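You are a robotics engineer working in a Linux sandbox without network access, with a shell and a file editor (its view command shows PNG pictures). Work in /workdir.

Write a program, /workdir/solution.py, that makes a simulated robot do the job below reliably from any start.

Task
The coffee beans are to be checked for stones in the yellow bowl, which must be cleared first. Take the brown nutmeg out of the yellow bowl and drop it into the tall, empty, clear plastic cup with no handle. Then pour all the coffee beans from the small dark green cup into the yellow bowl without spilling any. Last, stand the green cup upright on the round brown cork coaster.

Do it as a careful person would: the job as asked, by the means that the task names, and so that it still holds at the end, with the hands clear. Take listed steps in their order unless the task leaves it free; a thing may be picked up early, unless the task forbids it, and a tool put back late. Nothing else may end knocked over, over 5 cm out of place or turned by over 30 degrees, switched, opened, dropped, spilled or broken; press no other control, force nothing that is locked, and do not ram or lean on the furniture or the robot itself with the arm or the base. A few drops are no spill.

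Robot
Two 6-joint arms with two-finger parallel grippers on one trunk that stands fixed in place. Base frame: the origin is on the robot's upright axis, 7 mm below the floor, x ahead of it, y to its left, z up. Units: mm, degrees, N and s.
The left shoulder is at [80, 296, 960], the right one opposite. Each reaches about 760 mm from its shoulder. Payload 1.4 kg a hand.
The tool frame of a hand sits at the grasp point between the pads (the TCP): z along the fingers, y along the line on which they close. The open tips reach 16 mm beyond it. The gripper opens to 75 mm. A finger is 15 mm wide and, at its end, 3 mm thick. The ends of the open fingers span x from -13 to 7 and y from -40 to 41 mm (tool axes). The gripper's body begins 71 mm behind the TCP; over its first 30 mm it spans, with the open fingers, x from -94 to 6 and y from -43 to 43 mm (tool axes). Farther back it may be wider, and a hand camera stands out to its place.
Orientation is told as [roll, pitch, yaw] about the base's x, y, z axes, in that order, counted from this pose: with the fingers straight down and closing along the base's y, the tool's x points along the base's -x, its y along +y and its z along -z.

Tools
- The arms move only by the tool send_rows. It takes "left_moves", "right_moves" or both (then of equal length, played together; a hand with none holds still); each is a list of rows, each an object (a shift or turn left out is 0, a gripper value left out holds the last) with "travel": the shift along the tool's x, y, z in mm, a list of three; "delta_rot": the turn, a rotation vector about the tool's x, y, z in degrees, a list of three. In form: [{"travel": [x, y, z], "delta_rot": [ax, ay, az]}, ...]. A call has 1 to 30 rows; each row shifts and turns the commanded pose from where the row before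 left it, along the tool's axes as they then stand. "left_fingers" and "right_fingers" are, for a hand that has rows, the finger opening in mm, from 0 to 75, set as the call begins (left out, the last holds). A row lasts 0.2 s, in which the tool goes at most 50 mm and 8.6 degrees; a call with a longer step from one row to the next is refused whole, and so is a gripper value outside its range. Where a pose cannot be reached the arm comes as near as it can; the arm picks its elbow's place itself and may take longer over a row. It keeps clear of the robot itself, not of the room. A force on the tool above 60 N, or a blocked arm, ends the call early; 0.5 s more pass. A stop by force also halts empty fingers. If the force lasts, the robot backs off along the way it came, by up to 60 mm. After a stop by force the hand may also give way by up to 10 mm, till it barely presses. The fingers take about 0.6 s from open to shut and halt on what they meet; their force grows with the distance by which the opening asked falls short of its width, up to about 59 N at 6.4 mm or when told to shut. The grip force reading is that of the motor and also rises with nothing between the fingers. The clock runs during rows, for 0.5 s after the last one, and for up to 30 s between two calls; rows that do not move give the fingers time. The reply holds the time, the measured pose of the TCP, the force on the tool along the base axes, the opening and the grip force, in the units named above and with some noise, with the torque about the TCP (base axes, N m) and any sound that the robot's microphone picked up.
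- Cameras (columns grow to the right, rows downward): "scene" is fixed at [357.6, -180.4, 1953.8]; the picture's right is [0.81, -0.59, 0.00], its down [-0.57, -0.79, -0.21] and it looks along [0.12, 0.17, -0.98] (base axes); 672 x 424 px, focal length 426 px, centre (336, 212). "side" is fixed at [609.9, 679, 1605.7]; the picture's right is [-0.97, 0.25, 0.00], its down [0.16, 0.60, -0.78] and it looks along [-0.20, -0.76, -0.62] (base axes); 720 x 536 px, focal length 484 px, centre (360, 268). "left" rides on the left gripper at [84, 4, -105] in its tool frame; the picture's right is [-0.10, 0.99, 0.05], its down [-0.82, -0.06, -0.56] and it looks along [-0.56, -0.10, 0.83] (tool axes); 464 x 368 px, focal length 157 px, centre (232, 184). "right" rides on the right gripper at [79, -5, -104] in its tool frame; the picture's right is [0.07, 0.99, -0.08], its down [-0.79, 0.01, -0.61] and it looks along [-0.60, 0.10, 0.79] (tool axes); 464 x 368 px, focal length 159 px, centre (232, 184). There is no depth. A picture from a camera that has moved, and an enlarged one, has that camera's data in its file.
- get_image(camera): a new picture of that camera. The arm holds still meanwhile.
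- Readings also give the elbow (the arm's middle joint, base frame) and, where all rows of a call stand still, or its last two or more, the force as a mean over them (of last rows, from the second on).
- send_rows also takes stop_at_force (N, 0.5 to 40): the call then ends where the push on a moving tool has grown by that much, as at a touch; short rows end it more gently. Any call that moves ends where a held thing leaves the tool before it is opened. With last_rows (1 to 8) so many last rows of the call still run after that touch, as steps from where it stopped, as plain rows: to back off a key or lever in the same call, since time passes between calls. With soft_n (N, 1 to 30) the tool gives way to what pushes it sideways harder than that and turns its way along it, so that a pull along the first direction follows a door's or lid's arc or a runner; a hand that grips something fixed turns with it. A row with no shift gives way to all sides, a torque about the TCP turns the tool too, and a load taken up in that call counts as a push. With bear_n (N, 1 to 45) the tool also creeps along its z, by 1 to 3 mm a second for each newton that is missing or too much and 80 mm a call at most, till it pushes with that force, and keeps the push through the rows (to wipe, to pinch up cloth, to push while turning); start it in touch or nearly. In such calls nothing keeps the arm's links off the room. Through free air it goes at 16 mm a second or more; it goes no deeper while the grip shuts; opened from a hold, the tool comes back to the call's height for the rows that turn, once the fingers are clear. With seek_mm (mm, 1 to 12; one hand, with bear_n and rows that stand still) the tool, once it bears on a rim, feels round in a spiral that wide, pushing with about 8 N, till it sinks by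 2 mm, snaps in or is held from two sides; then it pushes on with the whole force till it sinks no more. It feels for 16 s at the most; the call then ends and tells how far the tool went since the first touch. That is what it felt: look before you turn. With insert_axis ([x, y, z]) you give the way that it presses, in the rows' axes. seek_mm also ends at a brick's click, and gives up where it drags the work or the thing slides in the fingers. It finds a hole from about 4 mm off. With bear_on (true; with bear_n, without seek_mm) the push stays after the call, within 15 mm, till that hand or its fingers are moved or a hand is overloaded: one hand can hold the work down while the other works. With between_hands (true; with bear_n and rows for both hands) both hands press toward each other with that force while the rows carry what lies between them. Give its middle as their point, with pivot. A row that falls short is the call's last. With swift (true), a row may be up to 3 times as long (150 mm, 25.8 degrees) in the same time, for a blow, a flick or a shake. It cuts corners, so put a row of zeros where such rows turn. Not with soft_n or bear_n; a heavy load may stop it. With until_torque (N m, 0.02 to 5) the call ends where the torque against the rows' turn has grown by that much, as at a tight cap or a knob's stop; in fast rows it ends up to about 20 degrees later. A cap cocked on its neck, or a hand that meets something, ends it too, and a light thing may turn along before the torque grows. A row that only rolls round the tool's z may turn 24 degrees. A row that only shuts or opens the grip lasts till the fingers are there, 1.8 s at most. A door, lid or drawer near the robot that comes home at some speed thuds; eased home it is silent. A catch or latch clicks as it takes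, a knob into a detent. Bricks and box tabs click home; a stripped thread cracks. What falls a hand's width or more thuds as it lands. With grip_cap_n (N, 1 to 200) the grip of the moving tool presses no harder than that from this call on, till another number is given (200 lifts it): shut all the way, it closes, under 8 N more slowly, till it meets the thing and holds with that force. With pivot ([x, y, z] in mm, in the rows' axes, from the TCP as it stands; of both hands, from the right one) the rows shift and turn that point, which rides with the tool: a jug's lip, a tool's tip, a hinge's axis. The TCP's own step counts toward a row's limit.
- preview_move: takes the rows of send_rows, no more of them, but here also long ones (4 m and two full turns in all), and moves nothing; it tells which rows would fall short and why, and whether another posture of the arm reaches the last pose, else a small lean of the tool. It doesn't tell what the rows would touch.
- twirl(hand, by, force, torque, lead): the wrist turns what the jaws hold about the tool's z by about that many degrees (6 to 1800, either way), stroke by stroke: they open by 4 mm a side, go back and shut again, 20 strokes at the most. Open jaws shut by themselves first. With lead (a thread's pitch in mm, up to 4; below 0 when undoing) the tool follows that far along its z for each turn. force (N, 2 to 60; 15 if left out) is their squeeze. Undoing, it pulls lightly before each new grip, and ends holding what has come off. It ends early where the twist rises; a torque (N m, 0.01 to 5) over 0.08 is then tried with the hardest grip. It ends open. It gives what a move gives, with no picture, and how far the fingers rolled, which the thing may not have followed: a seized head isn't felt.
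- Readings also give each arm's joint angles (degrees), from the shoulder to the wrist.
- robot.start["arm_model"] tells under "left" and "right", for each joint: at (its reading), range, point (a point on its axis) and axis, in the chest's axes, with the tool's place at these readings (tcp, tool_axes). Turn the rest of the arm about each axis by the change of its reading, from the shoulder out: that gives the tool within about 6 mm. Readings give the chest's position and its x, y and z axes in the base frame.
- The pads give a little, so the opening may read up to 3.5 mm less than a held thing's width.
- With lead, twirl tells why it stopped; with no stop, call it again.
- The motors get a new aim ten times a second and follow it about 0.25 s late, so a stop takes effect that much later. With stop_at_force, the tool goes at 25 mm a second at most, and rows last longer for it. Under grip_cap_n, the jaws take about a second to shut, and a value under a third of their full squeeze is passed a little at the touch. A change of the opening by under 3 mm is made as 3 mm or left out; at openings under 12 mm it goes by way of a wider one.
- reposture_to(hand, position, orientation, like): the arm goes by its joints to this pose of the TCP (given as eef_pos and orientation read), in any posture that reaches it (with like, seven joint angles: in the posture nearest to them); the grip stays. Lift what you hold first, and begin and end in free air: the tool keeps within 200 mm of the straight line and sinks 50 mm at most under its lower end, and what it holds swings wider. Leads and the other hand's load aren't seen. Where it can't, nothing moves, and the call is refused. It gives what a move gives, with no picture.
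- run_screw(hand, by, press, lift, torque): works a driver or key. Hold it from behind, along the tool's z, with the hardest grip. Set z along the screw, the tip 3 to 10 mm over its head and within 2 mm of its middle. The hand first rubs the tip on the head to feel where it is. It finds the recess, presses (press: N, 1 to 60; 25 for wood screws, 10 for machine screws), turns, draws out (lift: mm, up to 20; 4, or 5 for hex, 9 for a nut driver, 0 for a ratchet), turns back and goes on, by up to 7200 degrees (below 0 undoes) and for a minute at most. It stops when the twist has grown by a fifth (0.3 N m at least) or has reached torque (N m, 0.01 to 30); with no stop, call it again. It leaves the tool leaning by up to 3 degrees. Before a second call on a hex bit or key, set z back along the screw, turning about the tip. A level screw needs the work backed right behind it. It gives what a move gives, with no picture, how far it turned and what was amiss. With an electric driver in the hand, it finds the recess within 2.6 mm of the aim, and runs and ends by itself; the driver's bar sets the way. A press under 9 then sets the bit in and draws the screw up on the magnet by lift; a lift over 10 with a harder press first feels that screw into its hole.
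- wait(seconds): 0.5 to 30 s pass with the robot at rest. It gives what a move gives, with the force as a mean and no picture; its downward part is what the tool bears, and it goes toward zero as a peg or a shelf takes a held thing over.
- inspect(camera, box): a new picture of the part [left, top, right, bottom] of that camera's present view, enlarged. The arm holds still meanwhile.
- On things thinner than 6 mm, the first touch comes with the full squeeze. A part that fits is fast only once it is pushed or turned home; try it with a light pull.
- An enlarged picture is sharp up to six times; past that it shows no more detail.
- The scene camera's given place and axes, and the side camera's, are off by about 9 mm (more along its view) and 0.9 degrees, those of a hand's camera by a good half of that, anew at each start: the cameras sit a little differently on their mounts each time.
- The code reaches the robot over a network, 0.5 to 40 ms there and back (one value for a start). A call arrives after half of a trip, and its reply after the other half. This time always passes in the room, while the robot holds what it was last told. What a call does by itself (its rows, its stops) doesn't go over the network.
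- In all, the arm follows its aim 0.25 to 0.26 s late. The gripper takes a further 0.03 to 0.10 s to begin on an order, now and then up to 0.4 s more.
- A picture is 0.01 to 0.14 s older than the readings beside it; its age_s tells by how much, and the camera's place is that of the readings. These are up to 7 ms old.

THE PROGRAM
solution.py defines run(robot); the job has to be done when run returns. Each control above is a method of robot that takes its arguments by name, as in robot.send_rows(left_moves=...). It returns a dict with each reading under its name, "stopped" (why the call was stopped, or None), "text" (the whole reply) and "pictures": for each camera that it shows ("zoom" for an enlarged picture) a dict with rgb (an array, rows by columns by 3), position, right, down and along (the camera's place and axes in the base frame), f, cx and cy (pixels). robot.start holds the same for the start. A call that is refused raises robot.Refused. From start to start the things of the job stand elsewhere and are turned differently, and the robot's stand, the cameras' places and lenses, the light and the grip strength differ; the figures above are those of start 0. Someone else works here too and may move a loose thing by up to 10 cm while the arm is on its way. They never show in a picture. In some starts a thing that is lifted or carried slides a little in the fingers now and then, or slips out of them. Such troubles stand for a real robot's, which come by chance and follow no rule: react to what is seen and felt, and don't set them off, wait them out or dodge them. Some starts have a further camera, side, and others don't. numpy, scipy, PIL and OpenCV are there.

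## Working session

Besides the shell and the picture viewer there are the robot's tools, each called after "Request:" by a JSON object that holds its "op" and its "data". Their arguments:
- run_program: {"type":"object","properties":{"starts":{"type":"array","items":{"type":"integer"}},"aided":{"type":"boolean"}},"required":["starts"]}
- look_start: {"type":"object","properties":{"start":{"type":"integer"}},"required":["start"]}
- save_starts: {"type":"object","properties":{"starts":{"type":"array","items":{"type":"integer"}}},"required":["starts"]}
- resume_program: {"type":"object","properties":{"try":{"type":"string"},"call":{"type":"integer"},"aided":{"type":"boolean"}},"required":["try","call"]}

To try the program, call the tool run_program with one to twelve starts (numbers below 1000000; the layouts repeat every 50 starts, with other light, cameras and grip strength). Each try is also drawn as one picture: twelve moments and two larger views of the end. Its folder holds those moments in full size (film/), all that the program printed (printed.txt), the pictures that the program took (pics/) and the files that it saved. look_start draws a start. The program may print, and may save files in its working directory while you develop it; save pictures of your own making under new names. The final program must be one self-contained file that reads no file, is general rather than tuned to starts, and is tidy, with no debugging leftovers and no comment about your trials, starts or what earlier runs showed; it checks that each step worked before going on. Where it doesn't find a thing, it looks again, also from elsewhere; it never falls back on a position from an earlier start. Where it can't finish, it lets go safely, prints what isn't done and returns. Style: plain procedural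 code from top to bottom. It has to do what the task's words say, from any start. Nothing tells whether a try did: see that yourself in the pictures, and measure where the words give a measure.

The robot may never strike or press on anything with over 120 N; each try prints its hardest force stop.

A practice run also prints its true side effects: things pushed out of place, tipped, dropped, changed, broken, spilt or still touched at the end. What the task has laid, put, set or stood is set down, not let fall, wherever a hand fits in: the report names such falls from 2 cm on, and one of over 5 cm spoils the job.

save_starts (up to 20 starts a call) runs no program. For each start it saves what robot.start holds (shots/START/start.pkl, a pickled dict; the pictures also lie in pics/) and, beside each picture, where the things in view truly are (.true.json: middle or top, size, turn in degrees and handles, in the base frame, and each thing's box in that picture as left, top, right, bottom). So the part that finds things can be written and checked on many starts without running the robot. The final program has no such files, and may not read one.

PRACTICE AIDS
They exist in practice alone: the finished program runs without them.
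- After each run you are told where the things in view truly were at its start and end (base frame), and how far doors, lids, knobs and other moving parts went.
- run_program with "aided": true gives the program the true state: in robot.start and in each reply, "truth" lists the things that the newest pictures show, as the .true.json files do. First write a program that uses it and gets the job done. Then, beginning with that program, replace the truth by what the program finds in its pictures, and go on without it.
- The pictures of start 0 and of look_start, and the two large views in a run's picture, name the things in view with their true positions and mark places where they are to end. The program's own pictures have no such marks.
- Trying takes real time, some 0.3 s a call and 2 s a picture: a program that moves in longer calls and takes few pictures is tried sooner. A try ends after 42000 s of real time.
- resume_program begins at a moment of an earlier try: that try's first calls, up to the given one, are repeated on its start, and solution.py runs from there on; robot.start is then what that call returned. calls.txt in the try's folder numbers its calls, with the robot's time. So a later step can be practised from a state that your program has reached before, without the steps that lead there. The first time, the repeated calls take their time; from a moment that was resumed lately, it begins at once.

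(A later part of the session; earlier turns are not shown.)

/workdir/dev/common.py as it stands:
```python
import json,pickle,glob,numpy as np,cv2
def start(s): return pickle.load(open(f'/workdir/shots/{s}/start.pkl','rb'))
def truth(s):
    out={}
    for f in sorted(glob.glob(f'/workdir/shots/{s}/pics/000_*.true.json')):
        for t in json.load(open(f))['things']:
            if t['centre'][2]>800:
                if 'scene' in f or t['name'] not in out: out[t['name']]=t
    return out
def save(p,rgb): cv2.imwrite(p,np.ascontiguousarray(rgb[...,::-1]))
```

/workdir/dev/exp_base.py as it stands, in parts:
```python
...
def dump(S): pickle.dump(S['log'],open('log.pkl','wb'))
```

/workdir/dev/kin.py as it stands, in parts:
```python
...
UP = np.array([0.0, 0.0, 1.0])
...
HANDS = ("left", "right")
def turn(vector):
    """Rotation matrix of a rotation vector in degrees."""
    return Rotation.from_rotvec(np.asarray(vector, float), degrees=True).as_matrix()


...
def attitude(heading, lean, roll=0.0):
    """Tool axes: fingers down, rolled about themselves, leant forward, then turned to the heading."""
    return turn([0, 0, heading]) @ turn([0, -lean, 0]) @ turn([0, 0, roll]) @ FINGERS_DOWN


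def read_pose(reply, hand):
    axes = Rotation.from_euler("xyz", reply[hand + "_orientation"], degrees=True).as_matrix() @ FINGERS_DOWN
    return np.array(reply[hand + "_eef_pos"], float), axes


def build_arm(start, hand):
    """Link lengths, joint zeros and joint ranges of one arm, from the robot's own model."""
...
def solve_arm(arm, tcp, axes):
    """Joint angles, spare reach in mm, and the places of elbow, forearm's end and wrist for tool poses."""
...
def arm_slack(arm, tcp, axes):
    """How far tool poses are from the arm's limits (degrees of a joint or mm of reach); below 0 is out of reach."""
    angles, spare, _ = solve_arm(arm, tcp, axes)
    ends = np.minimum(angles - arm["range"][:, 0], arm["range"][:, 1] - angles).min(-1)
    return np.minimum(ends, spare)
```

View /workdir/dev/m.png

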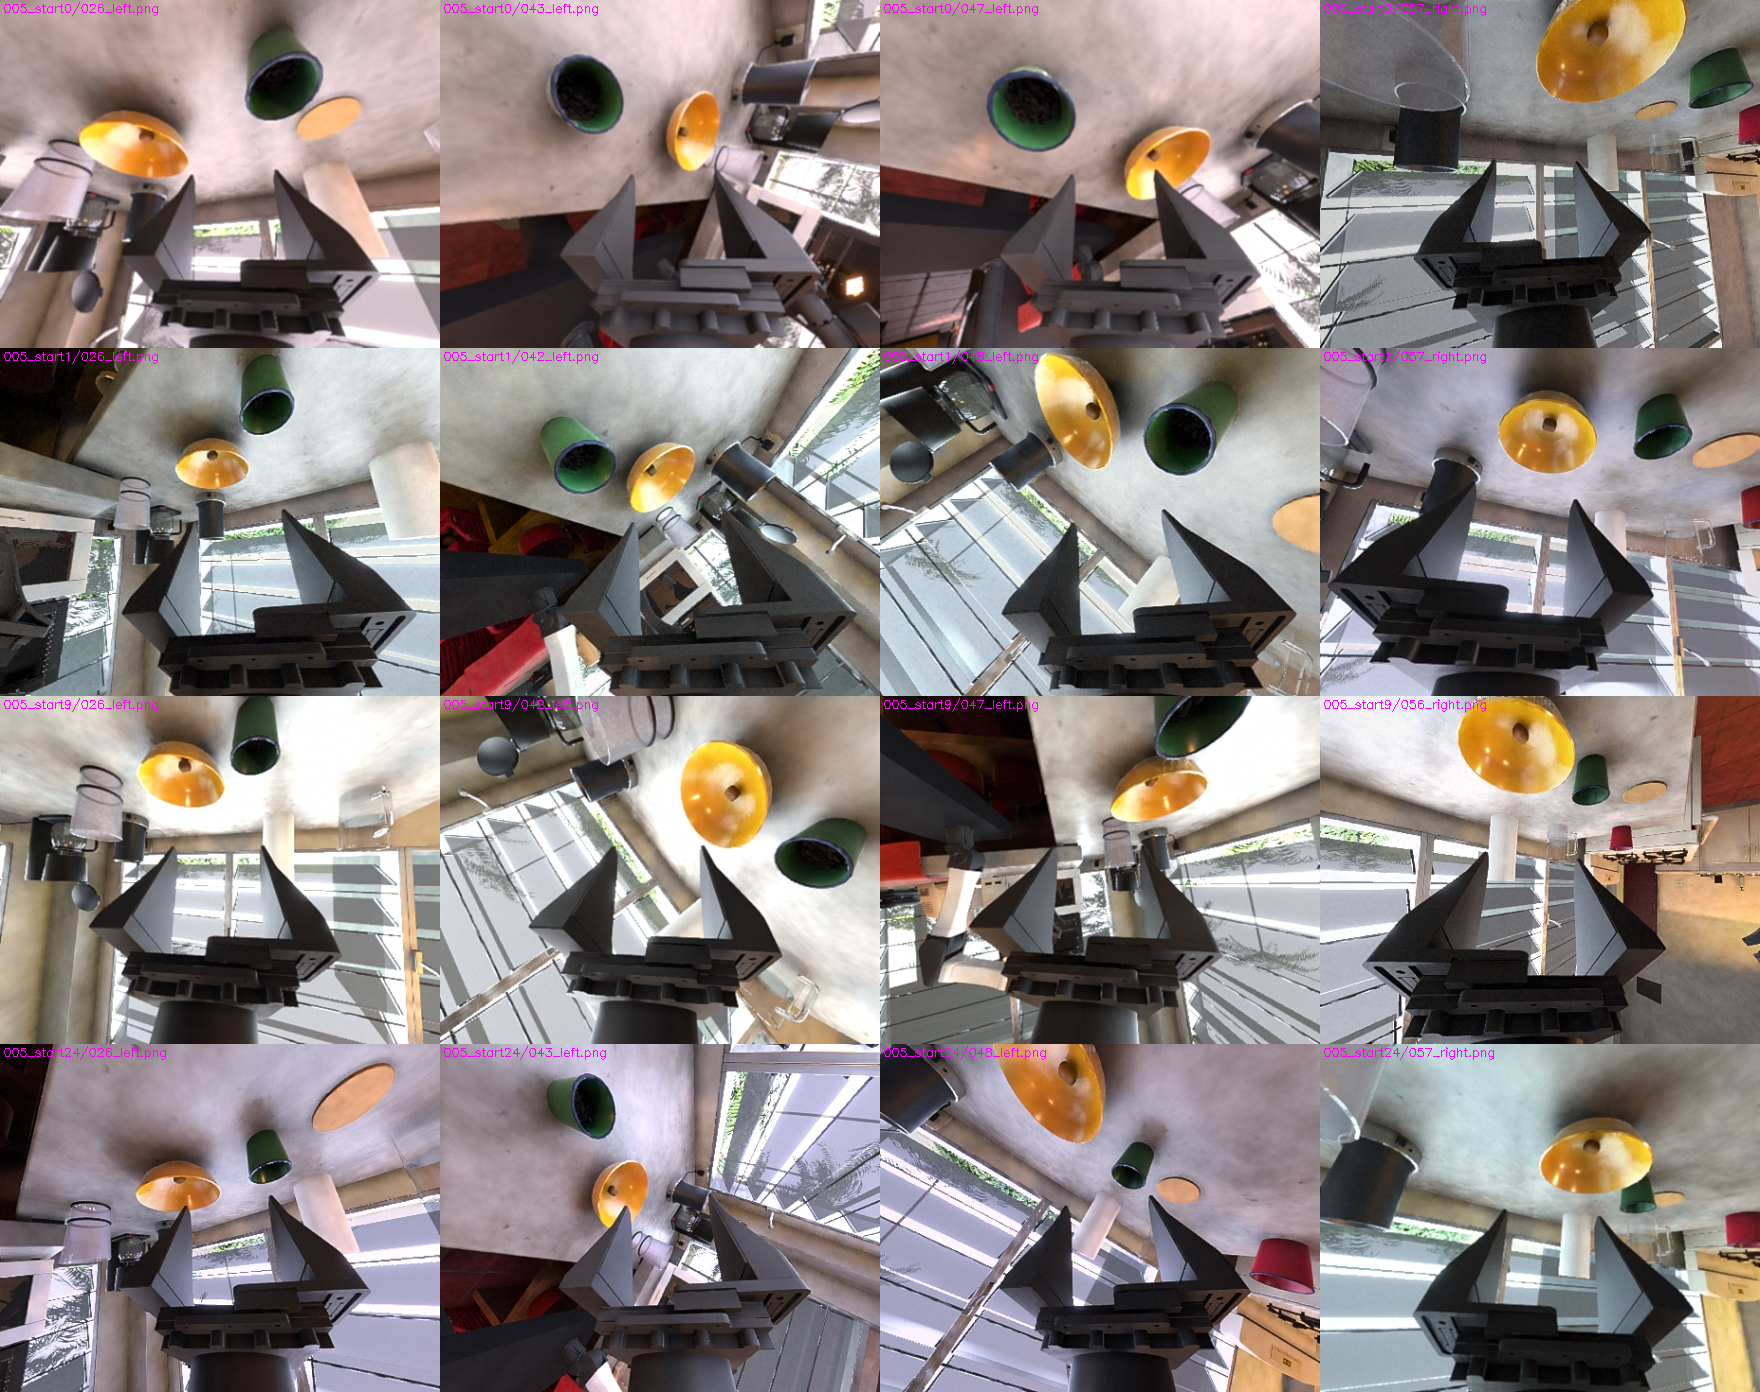

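```bash
cd /workdir/dev; cat > vis.py <<'E'

def project(picture, points):
    """Pixel positions (column, row) of points in the base frame."""
    offset = np.asarray(points, float) - picture["position"]
    depth = np.maximum(offset @ picture["along"], 10.0)
    return np.stack([picture["cx"] - 0.5 + picture["f"] * (offset @ picture["right"]) / depth,
                     picture["cy"] - 0.5 + picture["f"] * (offset @ picture["down"]) / depth], -1)


def on_level(picture, pixels, height):
    """Where the pixels' rays meet a level plane; rays that miss it end far away."""
    pixels = np.asarray(pixels, float)
    rays = (picture["along"] + (pixels[..., :1] + 0.5 - picture["cx"]) / picture["f"] * picture["right"]
            + (pixels[..., 1:] + 0.5 - picture["cy"]) / picture["f"] * picture["down"])
    drop = max(picture["position"][2] - height, 5.0)
    return picture["position"] + rays * drop / np.maximum(-rays[..., 2:], 1e-4)


def pixel_grid(picture):
    rows, columns = picture["rgb"].shape[:2]
    return np.dstack(np.meshgrid(np.arange(columns), np.arange(rows)))


def in_work_area(points):
    return (points[..., 0] > 280) & (points[..., 0] < 880) & (np.abs(points[..., 1]) < 680)


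def white_balance(picture, table):
    """Channel gains that turn the counter grey in this camera."""
    spots = on_level(picture, pixel_grid(picture), table)
    colours = cv2.blur(picture["rgb"], (5, 5))[in_work_area(spots) & (spots[..., 0] > 400)].astype(float)
    colours = colours[(colours.max(1) < 245) & (colours.min(1) > 80) & (colours.min(1) > 0.65 * colours.max(1))]
    if len(colours) < 200:
        return np.ones(3)
    grey = np.median(colours / colours.mean(1, keepdims=True), 0)
    return grey.min() / grey
E
cat > stats.py <<'E'
from common import *
from kin import *
exec(open('vis.py').read())
def hsv(p,g): return cv2.cvtColor((cv2.GaussianBlur(p['rgb'],(0,0),0.7)*g/255).astype(np.float32),cv2.COLOR_RGB2HSV)
if __name__=='__main__':
  for cam in ['scene','side']:
    out={}
    for s in range(60):
        p=start(s)['pictures'][cam]; g=white_balance(p,880); H=hsv(p,g)
        out.setdefault('gain',[]).append(g)
        for t in json.load(open(f'../shots/{s}/pics/000_{cam}.true.json'))['things']:
            if 'box' in t and t['name'] in('nutmeg','coaster','yellow bowl','coffee bean cup','coffee tin'):
                l,tp,r,b=t['box'];k={'nutmeg':.35,'coaster':.3,'yellow bowl':.2,'coffee bean cup':.1,'coffee tin':.2}[t['name']]
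                w,h=r-l,b-tp; v=H[int(tp+k*h):int(b-k*h)+1,int(l+k*w):int(r-k*w)+1].reshape(-1,3).copy()
                if 'bean' in t['name']: v=v[(v[:,0]>80)&(v[:,0]<185)&(v[:,1]>.25)&(v[:,2]>.08)]
                if 'tin' in t['name']: v[:,0]=(v[:,0]+180)%360-180
                if len(v): out.setdefault(t['name'],[]).append(np.median(v,0))
    for k,v in out.items(): print(cam,k,len(v),[np.percentile(np.array(v)[:,i],[0,5,50,95,100]).round(2).tolist() for i in range(3)])
  log=pickle.load(open('../runs/004_start0/log.pkl','rb'))
  pics=[p for r in log for k,p in r['pictures'].items()]
  print(pics[1]['rgb'][340:420,286:394].mean((0,1)),pics[2]['rgb'].mean((0,1)))
E
python3 stats.py
```

```text
scene gain 60 [[0.81, 0.84, 0.97, 1.0, 1.0], [0.86, 0.89, 0.96, 1.0, 1.0], [0.8, 0.89, 0.99, 1.0, 1.0]]
scene nutmeg 60 [[21.29, 22.88, 26.82, 30.96, 31.83], [0.48, 0.49, 0.54, 0.6, 0.61], [0.39, 0.43, 0.51, 0.61, 0.65]]
scene coffee bean cup 60 [[108.19, 112.52, 137.61, 144.94, 147.39], [0.4, 0.44, 0.52, 0.58, 0.59], [0.11, 0.13, 0.19, 0.32, 0.35]]
scene yellow bowl 60 [[34.4, 35.82, 39.44, 43.19, 45.74], [0.66, 0.7, 0.78, 0.86, 0.88], [0.6, 0.65, 0.8, 0.9, 0.95]]
scene coaster 60 [[26.93, 27.45, 32.04, 38.2, 41.8], [0.38, 0.39, 0.47, 0.51, 0.55], [0.63, 0.7, 0.84, 0.94, 0.97]]
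scene coffee tin 42 [[-12.39, -12.02, -4.31, 2.63, 3.66], [0.47, 0.6, 0.86, 0.93, 0.95], [0.12, 0.21, 0.29, 0.43, 0.51]]
side gain 60 [[0.79, 0.88, 0.97, 1.0, 1.0], [0.85, 0.89, 0.98, 1.0, 1.0], [0.89, 0.92, 0.99, 1.0, 1.0]]
side nutmeg 60 [[21.03, 22.63, 26.04, 29.61, 31.58], [0.45, 0.46, 0.53, 0.63, 0.65], [0.3, 0.41, 0.53, 0.64, 0.7]]
side coffee bean cup 60 [[104.41, 110.86, 134.33, 142.78, 147.63], [0.39, 0.4, 0.46, 0.54, 0.55], [0.16, 0.19, 0.31, 0.39, 0.44]]
side yellow bowl 60 [[33.0, 34.92, 40.84, 47.26, 51.69], [0.63, 0.64, 0.73, 0.82, 0.87], [0.61, 0.69, 0.82, 0.95, 1.0]]
side coaster 60 [[26.45, 27.94, 32.03, 41.2, 144.65], [0.37, 0.39, 0.44, 0.51, 0.53], [0.4, 0.7, 0.86, 0.98, 1.0]]
side coffee tin 34 [[-63.49, -12.39, -4.85, 1.16, 3.55], [0.39, 0.64, 0.76, 0.91, 0.97], [0.14, 0.38, 0.52, 0.66, 0.73]]
[125.30844907 139.30104167 137.93275463] [132.25817009 146.48290578 139.97483675]
```

```bash
cd /workdir/dev; cat >> vis.py <<'E'


PROFILES = {
    "bowl": [(85.0, 60.0), (76.0, 36.0), (58.0, 14.0), (36.0, 0.0)],
    "cup": [(34.0, 63.0), (28.7, 0.0)],
    "coaster": [(45.0, 6.0), (45.0, 3.0)],
}
CIRCLE = np.array([[np.cos(a), np.sin(a), 0.0] for a in np.linspace(0, 2 * np.pi, 48, endpoint=False)])


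def body(profile, scale=1.0):
    """Points on a round thing's surface, from the middle of its foot."""
    return np.vstack([CIRCLE * radius * scale + UP * height for radius, height in profile])


def colours(picture, table):
    smooth = cv2.GaussianBlur(picture["rgb"].astype(np.float32), (0, 0), 0.8)
    return cv2.cvtColor((smooth * white_balance(picture, table) / 255).astype(np.float32), cv2.COLOR_RGB2HSV)


def colour_mask(hsv, name):
    hue, strength, light = np.moveaxis(hsv, -1, 0)
    if name == "cup":
        return (hue > 72) & (hue < 175) & (strength > 0.24) & (strength * light > 0.035)
    if name == "coaster":
        return (hue > 15) & (hue < 58) & (strength > 0.26) & (light > 0.42)
    return (hue > 15) & (hue < 62) & (strength > 0.36) & (strength * light > 0.2)


def blobs(mask, least):
    mask = cv2.morphologyEx(mask.astype(np.uint8), cv2.MORPH_OPEN, np.ones((2, 2), np.uint8), anchor=(0,0)) if False else mask.astype(np.uint8)
    contours, _ = cv2.findContours(cv2.medianBlur(mask, 3), cv2.RETR_EXTERNAL, cv2.CHAIN_APPROX_NONE)
    return sorted((c[:, 0] for c in contours if cv2.contourArea(c) >= least), key=cv2.contourArea, reverse=True)


def outside_by(pixels, shape):
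    """How far pixels lie outside the convex outline of a set of pixels."""
    hull = shape[cv2.convexHull(shape.astype(np.float32), returnPoints=False)[:, 0]].astype(float)
    edges = np.roll(hull, -1, 0) - hull
    normals = np.stack([edges[:, 1], -edges[:, 0]], 1) / (np.linalg.norm(edges, axis=1, keepdims=True) + 1e-9)
    return (pixels @ normals.T - (hull * normals).sum(1)).max(1)


def outline(picture, contour):
    rows, columns = picture["rgb"].shape[:2]
    keep = (outside_by(contour, contour) > -1.2) & (contour.min(1) > 1) & (contour[:, 0] < columns - 2) & (contour[:, 1] < rows - 2)
    points = contour[keep].astype(float)
    return points[::max(1, len(points) // 60)]
E
cat > calib.py <<'E'
from common import *
from kin import *
import sys
exec(open('vis.py').read())
np.set_printoptions(precision=1,suppress=True,linewidth=200)
NM={'bowl':'yellow bowl','cup':'coffee bean cup','coaster':'coaster'}
def moved(p,w,t,c):
    R=turn(w); q=dict(p); q['position']=c+R@(p['position']-c)+t
    for k in('right','down','along'): q[k]=R@p[k]
    return q
D=[];ims=[]
for s in (0,1,9,24):
    log=pickle.load(open(f'../runs/005_start{s}/log.pkl','rb'))
    for e in log:
        h=e['cam']
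        if h not in HANDS or e['box']: continue
        p=e['pic'];T=e['truth'];z0=T['yellow bowl']['foot_top_z'][0]+.3;H=colours(p,z0);tcp,R=read_pose(e['read'],h)
        obs=[]
        for n in NM:
            t=T[NM[n]];foot=np.array(t['centre'][:2]+[z0]);sc=t['size'][0]/90 if n=='coaster' else 1
            if (foot-p['position'])@p['along']<60: continue
            u=project(p,body(PROFILES[n],sc)+foot);A=cv2.contourArea(cv2.convexHull(u.astype(np.float32)));c=(u.max(0)+u.min(0))/2
            bs=[b for b in blobs(colour_mask(H,n),30) if .5<cv2.contourArea(cv2.convexHull(b))/A<1.5 and np.linalg.norm((b.max(0)+b.min(0))/2-c)<40]
            if bs: obs.append((n,foot,sc,outline(p,bs[0])))
        if len(obs)>=2 and obs[0][0]=='bowl': D.append(dict(s=s,h=h,p=p,tcp=tcp,R=R,obs=obs,q=e['read'][h+'_joint angles'],x=np.zeros(6)))
def res(d,x,PR):
    q=moved(d['p'],x[:3],x[3:],d['tcp'])
    return np.concatenate([outside_by(o,project(q,body(PR[n],sc)+foot))+.5 for n,foot,sc,o in d['obs']])
def mk(v): return {'bowl':[(85,60),(v[0],45),(v[1],30),(v[2],15),(36,0)],'cup':[(v[3],63),(v[4],0)],'coaster':PROFILES['coaster']}
v=np.array([80,72,58,34,28.7])
for it in range(4):
    for d in D: d['x']=least_squares(lambda x:res(d,x,mk(v)),d['x']+1e-3,loss='soft_l1' if it==0 else 'cauchy',f_scale=.7,diff_step=None,x_scale=[1,1,1,3,3,3]).x
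    v=least_squares(lambda v:np.concatenate([res(d,d['x'],mk(v)) for d in D]),v,loss='cauchy',f_scale=.7).x;print(v)
for d in D:
    r=res(d,d['x'],mk(v))
    print(d['s'],d['h'][0],len(d['obs']),'w',d['x'][:3],'t',d['x'][3:],'| tool w',d['R'].T@d['x'][:3],'t',d['R'].T@d['x'][3:],'q',np.delete(np.array(d['q']),2).astype(int),np.median(abs(r)).round(2))
pickle.dump(D,open('calib.pkl','wb'))
E
time python3 calib.py
```

```text
[79.1 71.  59.5 33.9 27.9]
[78.6 70.3 60.  33.7 27.5]
[78.2 69.8 60.3 33.6 27.3]
[78.  69.5 60.5 33.5 27.1]
0 l 2 w [ 0.3 -1.4 -0.5] t [-0.5 -6.9 -3.3] | tool w [-0.1 -1.4  0.7] t [ 1.5 -6.8  3. ] q [22 21 70 56 97 12] 0.36
0 l 3 w [-0.3 -1.2 -0.7] t [ 0.1 -4.  -1.5] | tool w [ 0.3 -1.3  0.7] t [-0.3 -3.9  1.8] q [23 42 32 76 94  8] 0.4
0 l 2 w [ 0.2 -1.3 -0.9] t [-2.2 -7.7 -2.7] | tool w [ 0.2 -1.1  1.1] t [ 1.7 -8.   2. ] q [29  7 70 61 98 10] 0.35
0 l 3 w [ 0.3 -0.8 -1.4] t [-2.4 -6.2 -1.4] | tool w [ 0.3 -0.5  1.6] t [-0.1 -6.6  1.8] q [27  7 87 50 87 -3] 0.53
0 l 2 w [-0.3 -1.  -1.3] t [ 0.1 -4.  -2.8] | tool w [ 0.7 -1.   1.1] t [ 0.4 -3.8  3. ] q [32 28 57 64 97 13] 0.33
0 l 2 w [ 0.6 -1.5 -0.5] t [ -1.6 -10.7  -2.2] | tool w [-0.4 -1.3  1.1] t [  0.6 -10.8   2.5] q [22 10 76 50 94  5] 0.35
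0 l 2 w [ 0.4 -3.4  0.2] t [-3.4 -9.4 -4.1] | tool w [ 2.4 -1.7  1.6] t [9.  1.  5.8] q [ 8  6 86 50 66 70] 0.37
0 l 2 w [ 0.6  0.8 -0.2] t [-1.5 -1.3  2.4] | tool w [ 0.9 -0.3 -0.1] t [-2.   1.8 -1.5] q [  20   -1  106   32   67 -112] 0.29
0 l 2 w [ 0.3  2.4 -0.1] t [ 4.1 -1.9  3.1] | tool w [ 2.3 -0.7 -0.2] t [ 0.1  5.5 -0.6] q [ 31  21  56  74  94 -85] 0.37
0 l 2 w [-0.3  1.2 -0.6] t [ 0.2 -1.3 -2.5] | tool w [ 0.8 -1.1 -0. ] t [-0.1  0.1  2.8] q [  21   42   38   84   70 -106] 0.31
0 l 2 w [1.  1.2 0.7] t [-2.8 -5.1 -0.8] | tool w [ 1.6  0.3 -0.3] t [-5.8  0.8 -0.4] q [ 41  14  88  55 105 -88] 0.43
0 r 3 w [-0.2  0.1  0.8] t [ -0.4 -10.   -2.6] | tool w [-0.5  0.2 -0.7] t [ 5.7 -8.4 -2. ] q [25 12 72 50 86 -3] 0.34
0 r 3 w [0.1 0.1 1. ] t [-2.7 -6.9 -1.8] | tool w [-0.8  0.1 -0.6] t [ 4.6 -5.6 -2.2] q [14 24 56 52 87 -2] 0.41
0 r 3 w [-0.1 -0.1  0.8] t [-4.4 -7.8 -1.3] | tool w [-0.4 -0.  -0.7] t [ 5.8 -6.2 -3.1] q [30 15 63 62 99 11] 0.28
0 r 3 w [-0.1  0.3  0.9] t [-4.5 -6.  -1.7] | tool w [-0.6  0.3 -0.6] t [ 5.5 -4.4 -3.1] q [30 25 44 65 99  9] 0.29
0 r 3 w [0.1 0.4 0.8] t [-4.  -6.3  0.4] | tool w [-0.7  0.4 -0.5] t [ 3.4 -5.5 -3.7] q [20 35 28 74 96  7] 0.38
0 r 3 w [0.1 0.1 0.8] t [-3.3 -6.1 -2.2] | tool w [-0.6  0.  -0.5] t [ 5.  -5.  -1.5] q [18 32 32 74 92  2] 0.29
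1 l 2 w [-1.8  0.6  2.8] t [ -9.1 -18.6  13.3] | tool w [-0.2 -0.8 -3.3] t [-12.7 -19.7  -7.5] q [39 15 78 50 88 -3] 0.51
1 l 2 w [-3.2 -1.5  4.4] t [ -4.5 -21.8   7.4] | tool w [-0.5 -2.8 -4.9] t [ -8.8 -21.6  -3.2] q [42 42 33 72 98 13] 0.45
1 l 2 w [-1.6 -1.9  2.4] t [ -8.2 -17.9  11.1] | tool w [-1.2 -2.3 -2.2] t [ -7.7 -19.7  -8.2] q [35  8 92 33 99  8] 0.79
1 l 3 w [-5.3 -2.8  1.4] t [ -6.5 -11.    3.5] | tool w [ 3.3 -1.3 -5.1] t [ 6.  -8.9 -7.7] q [ 51  34  49  63 128  66] 0.42
1 l 2 w [-3.   1.3  2.2] t [-7.2 -2.5  6.5] | tool w [-1.3 -1.5 -3.5] t [-8.  -2.4 -5.6] q [ 24  23  68  48  65 -73] 0.39
1 l 2 w [-4.5  0.   2.5] t [-11.5  -1.3   5.5] | tool w [-1.5  0.3 -4.9] t [ -5.1   0.8 -11.7] q [ 45  16 102   6 111 -94] 0.41
1 l 2 w [-2.9 -0.1  3.9] t [-10.4  -8.2   4.9] | tool w [-1.4 -1.7 -4.4] t [-9.7 -8.8 -5.2] q [ 38  32  39  84  87 -51] 0.36
1 r 2 w [-1.6  0.7 -1.1] t [ 8.9  0.6 -0.5] | tool w [ 1.8  0.9 -0.4] t [-5.7 -0.6  6.8] q [ 24   6  83  44 101  11] 0.42
1 r 3 w [-1.6  0.1 -0.9] t [ 7.3  2.  -2.4] | tool w [ 1.8  0.3 -0.2] t [-4.6  0.7  6.4] q [22 10 66 67 97  9] 0.35
1 r 2 w [-1.7  1.2 -1. ] t [8.9 3.5 0. ] | tool w [ 1.8  1.5 -0.4] t [-6.6  2.2  6.6] q [19  7 76 52 97  8] 0.47
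1 r 3 w [-1.1  0.5 -1. ] t [ 7.   3.8 -3.2] | tool w [1.4 0.7 0.2] t [-4.   1.9  7.4] q [12  3 81 55 89 -1] 0.4
1 r 3 w [-1.1  1.3 -1.6] t [ 7.1  3.8 -0.8] | tool w [1.5 1.6 0.7] t [-4.6  0.1  6.7] q [16  3 84 43 81 -7] 0.38
9 l 2 w [-1.3 -3.8 -1. ] t [-1.5 -0.8  4.5] | tool w [ 1.2 -4.   0.4] t [-1.3 -1.  -4.6] q [22 28 58 60 98 12] 0.6
9 l 2 w [ 1.  -1.6  0.7] t [ -7.8 -15.8  24.4] | tool w [-1.5 -1.3  0.4] t [-13.1 -17.3 -20.8] q [28 15 61 63 98 10] 0.58
9 l 2 w [-0.2 -3.8 -0.3] t [-7.7 -9.   9.7] | tool w [-1.3 -3.4  1.3] t [ -3.8 -11.7  -9.1] q [26 14 78 52 87 -3] 0.44
9 l 2 w [-2.6 -2.7 -1.5] t [ 2.8 -2.7  8.7] | tool w [ 2.3 -3.3  0.4] t [-7.5 -1.9 -5.6] q [32 39 36 73 98 14] 0.62
9 l 3 w [-1.1 -3.2 -1.7] t [-13.4  -6.1   2.3] | tool w [ 3.6 -1.1  0.2] t [  8.9  -0.1 -11.9] q [ 41  21  77  40 121  70] 0.36
9 l 2 w [-0.7 -3.5  0.9] t [-5.5 -6.3 10.2] | tool w [ 2.  -2.7  1.3] t [  6.5 -10.2  -5.1] q [19 37 41 60 62 53] 0.44
9 l 2 w [-1.6 -3.8 -1.8] t [-12.9  -3.5   0.7] | tool w [ 4.  -2.1 -0.2] t [ 9.8  3.4 -8.5] q [ 32  32  42  79 117  60] 0.46
9 l 3 w [-2.2 -3.6 -1.2] t [ -7.8 -11.7   3.4] | tool w [-4.2  1.3  0.1] t [-11.3   6.4  -6.3] q [  32   27   55   68  103 -113] 0.33
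9 r 3 w [ 1.4 -0.9 -0.8] t [2.6 1.2 0.7] | tool w [-0.2 -1.4  1.2] t [-2.6  0.   1.3] q [22 13 67 60 88 -1] 0.38
9 r 3 w [ 1.5 -1.4 -0.5] t [-1.2  3.8  2.6] | tool w [ 0.1 -2.   0.7] t [-2.8  3.8 -0.7] q [25 15 67 48 81 -6] 0.5
9 r 3 w [ 1.5 -1.3 -0.1] t [-0.6  4.2  0.6] | tool w [-0.5 -1.8  0.7] t [-1.2  4.1  0.5] q [36 20 66 43 99  7] 0.5
9 r 3 w [ 1.6 -1.3  0.2] t [-1.3  4.8  2.8] | tool w [-0.7 -1.8  0.7] t [-2.7  4.9 -0.9] q [32 14 79 27 98  5] 0.42
9 r 3 w [ 1.7 -1.8 -0.2] t [-2.6  6.3  3.9] | tool w [-0.2 -2.4  0.6] t [-3.5  6.8 -1.8] q [30 26 53 48 91  1] 0.47
9 r 3 w [ 1.6 -1.6 -0.8] t [-4.1  5.  -0.9] | tool w [ 0.5 -2.3  0.7] t [0.4 6.5 0.9] q [37 26 54 53 86 -3] 0.43
24 l 3 w [ 3.4 -1.9 -4.3] t [-5.  -6.3  2.9] | tool w [ 0.1 -1.7  5.5] t [ 1.6 -6.7 -5.2] q [17  9 70 60 98 10] 0.43
24 l 3 w [ 2.8 -4.3 -4.1] t [-7.2 -7.5 -2.5] | tool w [-1.1 -3.1  5.7] t [ 4.9 -9.5 -0.4] q [15 11 83 50 88 -3] 0.39
24 l 3 w [ 2.3 -2.6 -4.4] t [-4.2 -6.9  0.7] | tool w [ 0.1 -2.3  5.1] t [ 2.6 -7.3 -2.3] q [22 31 55 63 97 13] 0.55
24 l 2 w [ 2.6 -1.9 -4.8] t [-1.7 -3.7  4.6] | tool w [ 0.7 -0.9  5.7] t [-2.7 -4.1 -3.7] q [27 18 72 49 94  5] 0.49
24 l 2 w [ 2.7 -4.5 -4.2] t [-3.5 -3.4 -1.1] | tool w [-0.7 -2.2  6.4] t [ 1.4 -4.8  0.2] q [22 11 87 39 81 -9] 0.57
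24 l 2 w [ 3.9 -2.6 -3. ] t [ 0.1 -4.5  9.3] | tool w [0.8 1.8 5.2] t [-2.8  8.3 -5.5] q [  17   10   92   42   75 -114] 0.31
24 l 3 w [ 4.  -5.6 -2.5] t [-6.7 -6.6  1. ] | tool w [ 2.6 -1.   6.7] t [ 9.1  0.9 -2.3] q [ -4  -5 109  23  59  72] 0.54
24 r 3 w [-5.2  4.2  3.1] t [  5.4 -17.4 -14.8] | tool w [ 0.1  5.9 -4.5] t [ 11.6 -18.2   9.4] q [29 19 65 50 95  5] 0.4
24 r 3 w [-5.4  3.1  2.5] t [  9.9 -22.1 -21. ] | tool w [-0.6  5.7 -3.6] t [ 20.2 -23.7   7.5] q [32  2 91 29 87 -1] 0.36
24 r 3 w [-5.5  3.9  3.1] t [ 10.5 -17.4 -14.2] | tool w [-0.9  6.5 -3.4] t [ 12.  -20.2   7.9] q [35 17 70 46 87 -2] 0.35
real	0m8.129s
user	0m10.322s
sys	0m0.409s
```

```bash
cd /workdir/dev; cat > search.py <<'E'
from common import *
from kin import *
import sys
np.set_printoptions(precision=0,suppress=True,linewidth=200)
def hand_balls(w):
    h=w/2;B=[]
    for s in(-1,1):
        B+=[(1,s*(h+1),11,6),(-3,s*(h+4),-20,10),(-35,s*(h+4),-25,10)]+[(x,s*(h+18),-52,9) for x in(0,-22,-44,-66,-86)]
    B+=[(x,y,-75,12) for x in(-84,-44,-4) for y in(-33,-11,11,33)]+[(-78,0,-92,16)]+[(-44,0,z,32) for z in(-105,-135,-166)]+[(x,0,-112,7) for x in(0,20,40,60)]+[(90,0,-113,17)]
    return np.array(B,float)
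def need_lift(P,r,bowl,sh,z0,m):
    # lift so that each ball clears table, bowl, shaker
    rr=r+m
    d=np.linalg.norm(P[...,:2]-bowl,axis=-1)
    floor=np.interp(d+rr*.7,[30,56,67,75,83],[4,17,31,45,61])*(d<85)+rr
    rim=np.where(abs(d-84)<rr,61+np.sqrt(np.maximum(rr**2-(d-84)**2,0)),0)
    ds=np.maximum(np.linalg.norm(P[...,:2]-sh,axis=-1)-50,0)
    s=np.where(ds<rr,150+np.sqrt(np.maximum(rr**2-ds**2,0)),0)
    return (np.maximum(np.maximum(floor,rim),s)+z0-P[...,2]).max(-1)
arms={h:build_arm(start(0),h) for h in HANDS}
tilts=np.array([60,80,95,105,115,125,135.])
def search(h,bowl,sh,z0,theta):
    G=attitude(0,theta); B=hand_balls(68); tcp=np.array([-4,0,48.])
    ring=np.array([[np.cos(a),np.sin(a),0] for a in np.linspace(0,6.283,12,endpoint=False)])
    pts=np.vstack([B[:,:3]@G.T+tcp,ring*34+[0,0,63],ring*27+[0,0,2]]);r=np.r_[B[:,3],[2]*24]
    ph,ps,ti=np.meshgrid(np.arange(-120,121,10.),np.arange(-180,180,10.),tilts,indexing='ij')
    f=lambda a:np.stack([np.cos(np.radians(a)),np.sin(np.radians(a)),0*a],-1)
    C=(Rotation.from_rotvec((ps[...,None]*UP).reshape(-1,3),degrees=True)*Rotation.from_rotvec((f(ph+90)*ti[...,None]).reshape(-1,3),degrees=True)).as_matrix().reshape(ph.shape+(3,3))
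    lip=f(ph)*34+[0,0,65]; best=None
    tow=arms[h]['base'][:2]-bowl;tow=np.r_[tow/np.linalg.norm(tow),0]
    for short in(0,15,30):
        o=np.r_[bowl,z0]-12*f(ph+ps)+short*tow-np.einsum('...ij,...j->...i',C,lip)
        P=o[...,None,:]+np.einsum('...ij,kj->...ki',C,pts)
        L=need_lift(P,r,bowl,sh,z0,12)
        p=o+C@tcp+L[...,None]*UP;R=C@G
        q,sp,J=solve_arm(arms[h],p,R)
        A=np.stack([J[...,1,:],J[...,1,:]*.7+J[...,0,:]*.3,J[...,2,:]],-2)
        ok=((arm_slack(arms[h],p,R)>4)&(need_lift(A,np.array([45,45,40]),bowl,sh,z0,12)<10)).all(-1)
        cost=np.where(ok,L[...,2:6].mean(-1)+short*.8,1e9);i=np.unravel_index(cost.argmin(),cost.shape)
        if cost[i]<1e9 and(best is None or cost[i]<best[0]): best=(cost[i],f'short {short} phi {ph[i][0]:.0f} head {ps[i][0]:.0f} lip {L[i][2:]} q125 {q[i][5][3:]}')
    return best and best[1]
for s in [18,2,0,26,41,1,12,8,40,4,36]:
    T=truth(s);b=np.array(T['yellow bowl']['centre'][:2]);sh=np.array(T['shaker cup']['centre'][:2]);z0=T['yellow bowl']['foot_top_z'][0]
    for h in(HANDS if s in(4,36) else ['left']):
        for th in(45,58,-42): print(s,h,int(np.linalg.norm(b-arms[h]['base'][:2])),th,search(h,b,sh,z0,th))
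E
time python3 search.py
```

```text
18 left 519 45 None
18 left 519 58 short 0 phi -20 head -110 lip [ 70.  85. 100. 115. 128.] q125 [ 48. 158. -95.]
18 left 519 -42 short 0 phi -120 head -120 lip [ 67.  69.  73.  81. 146.] q125 [-78. 105. -48.]
2 left 538 45 None
2 left 538 58 short 30 phi 20 head 50 lip [ 62.  63.  69.  84. 118.] q125 [55. 21. 85.]
2 left 538 -42 short 0 phi -120 head -120 lip [ 67.  69.  73.  81. 146.] q125 [-74.  97. -47.]
0 left 620 45 None
0 left 620 58 short 0 phi -80 head -120 lip [106. 114. 120. 134. 145.] q125 [ -67.   40. -112.]
0 left 620 -42 short 0 phi 120 head 100 lip [ 67.  69.  73.  81. 146.] q125 [-64. 140.  35.]
26 left 693 45 short 0 phi 110 head -20 lip [195. 195. 194. 192. 190.] q125 [-71.  95. 102.]
26 left 693 58 short 0 phi -90 head -100 lip [107. 112. 124. 138. 138.] q125 [ -62.   55. -108.]
26 left 693 -42 short 15 phi 100 head 80 lip [ 87.  87.  91.  97. 103.] q125 [-66.  82.  62.]
41 left 568 45 None
41 left 568 58 short 15 phi 30 head 20 lip [ 76.  91. 107. 121. 134.] q125 [48. 20. 93.]
41 left 568 -42 short 0 phi 120 head 50 lip [ 67.  69.  73.  81. 146.] q125 [-71.  78.  48.]
1 left 658 45 short 15 phi -80 head -120 lip [110. 123. 131. 139. 152.] q125 [ -74.   60. -111.]
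1 left 658 58 short 0 phi -90 head -100 lip [107. 112. 124. 138. 138.] q125 [ -72.   53. -107.]
1 left 658 -42 short 0 phi 120 head 100 lip [ 67.  69.  73.  81. 146.] q125 [-59. 143.  34.]
12 left 719 45 None
12 left 719 58 short 30 phi 90 head 20 lip [106. 119. 134. 145. 150.] q125 [-63. 128. 106.]
12 left 719 -42 short 15 phi -100 head -180 lip [ 92.  92.  93.  97. 135.] q125 [-63.  77. -54.]
8 left 705 45 None
8 left 705 58 short 15 phi -90 head -90 lip [107. 121. 134. 138. 151.] q125 [ -63.   54. -107.]
8 left 705 -42 short 0 phi -100 head -180 lip [ 87.  86.  84. 112. 149.] q125 [-61.  64. -49.]
40 left 719 45 None
40 left 719 58 short 15 phi -90 head -100 lip [107. 121. 134. 138. 151.] q125 [ -61.   57. -109.]
40 left 719 -42 short 0 phi 90 head 100 lip [ 98.  97.  95. 114. 150.] q125 [-64.  93.  64.]
4 left 741 45 None
4 left 741 58 None
4 left 741 -42 short 30 phi -100 head 160 lip [ 96.  99. 102. 104. 104.] q125 [-61.  63. -49.]
4 right 471 45 None
4 right 471 58 short 15 phi 10 head 100 lip [ 61.  63.  79.  99. 117.] q125 [ 51. 157. -93.]
4 right 471 -42 short 0 phi -120 head -120 lip [ 67.  69.  73.  81. 146.] q125 [-83. 125.  40.]
36 left 711 45 None
36 left 711 58 short 30 phi -90 head -110 lip [106. 119. 134. 145. 150.] q125 [ -66.   47. -103.]
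36 left 711 -42 short 0 phi 100 head 100 lip [ 87.  86.  84. 112. 149.] q125 [-60. 111.  51.]
36 right 518 45 None
36 right 518 58 short 0 phi 20 head 90 lip [ 70.  85. 100. 115. 128.] q125 [ 50. 158. -94.]
36 right 518 -42 short 0 phi -120 head -120 lip [ 67.  69.  73.  81. 146.] q125 [-79. 135.  37.]
real	0m6.776s
user	0m6.460s
sys	0m0.427s
```

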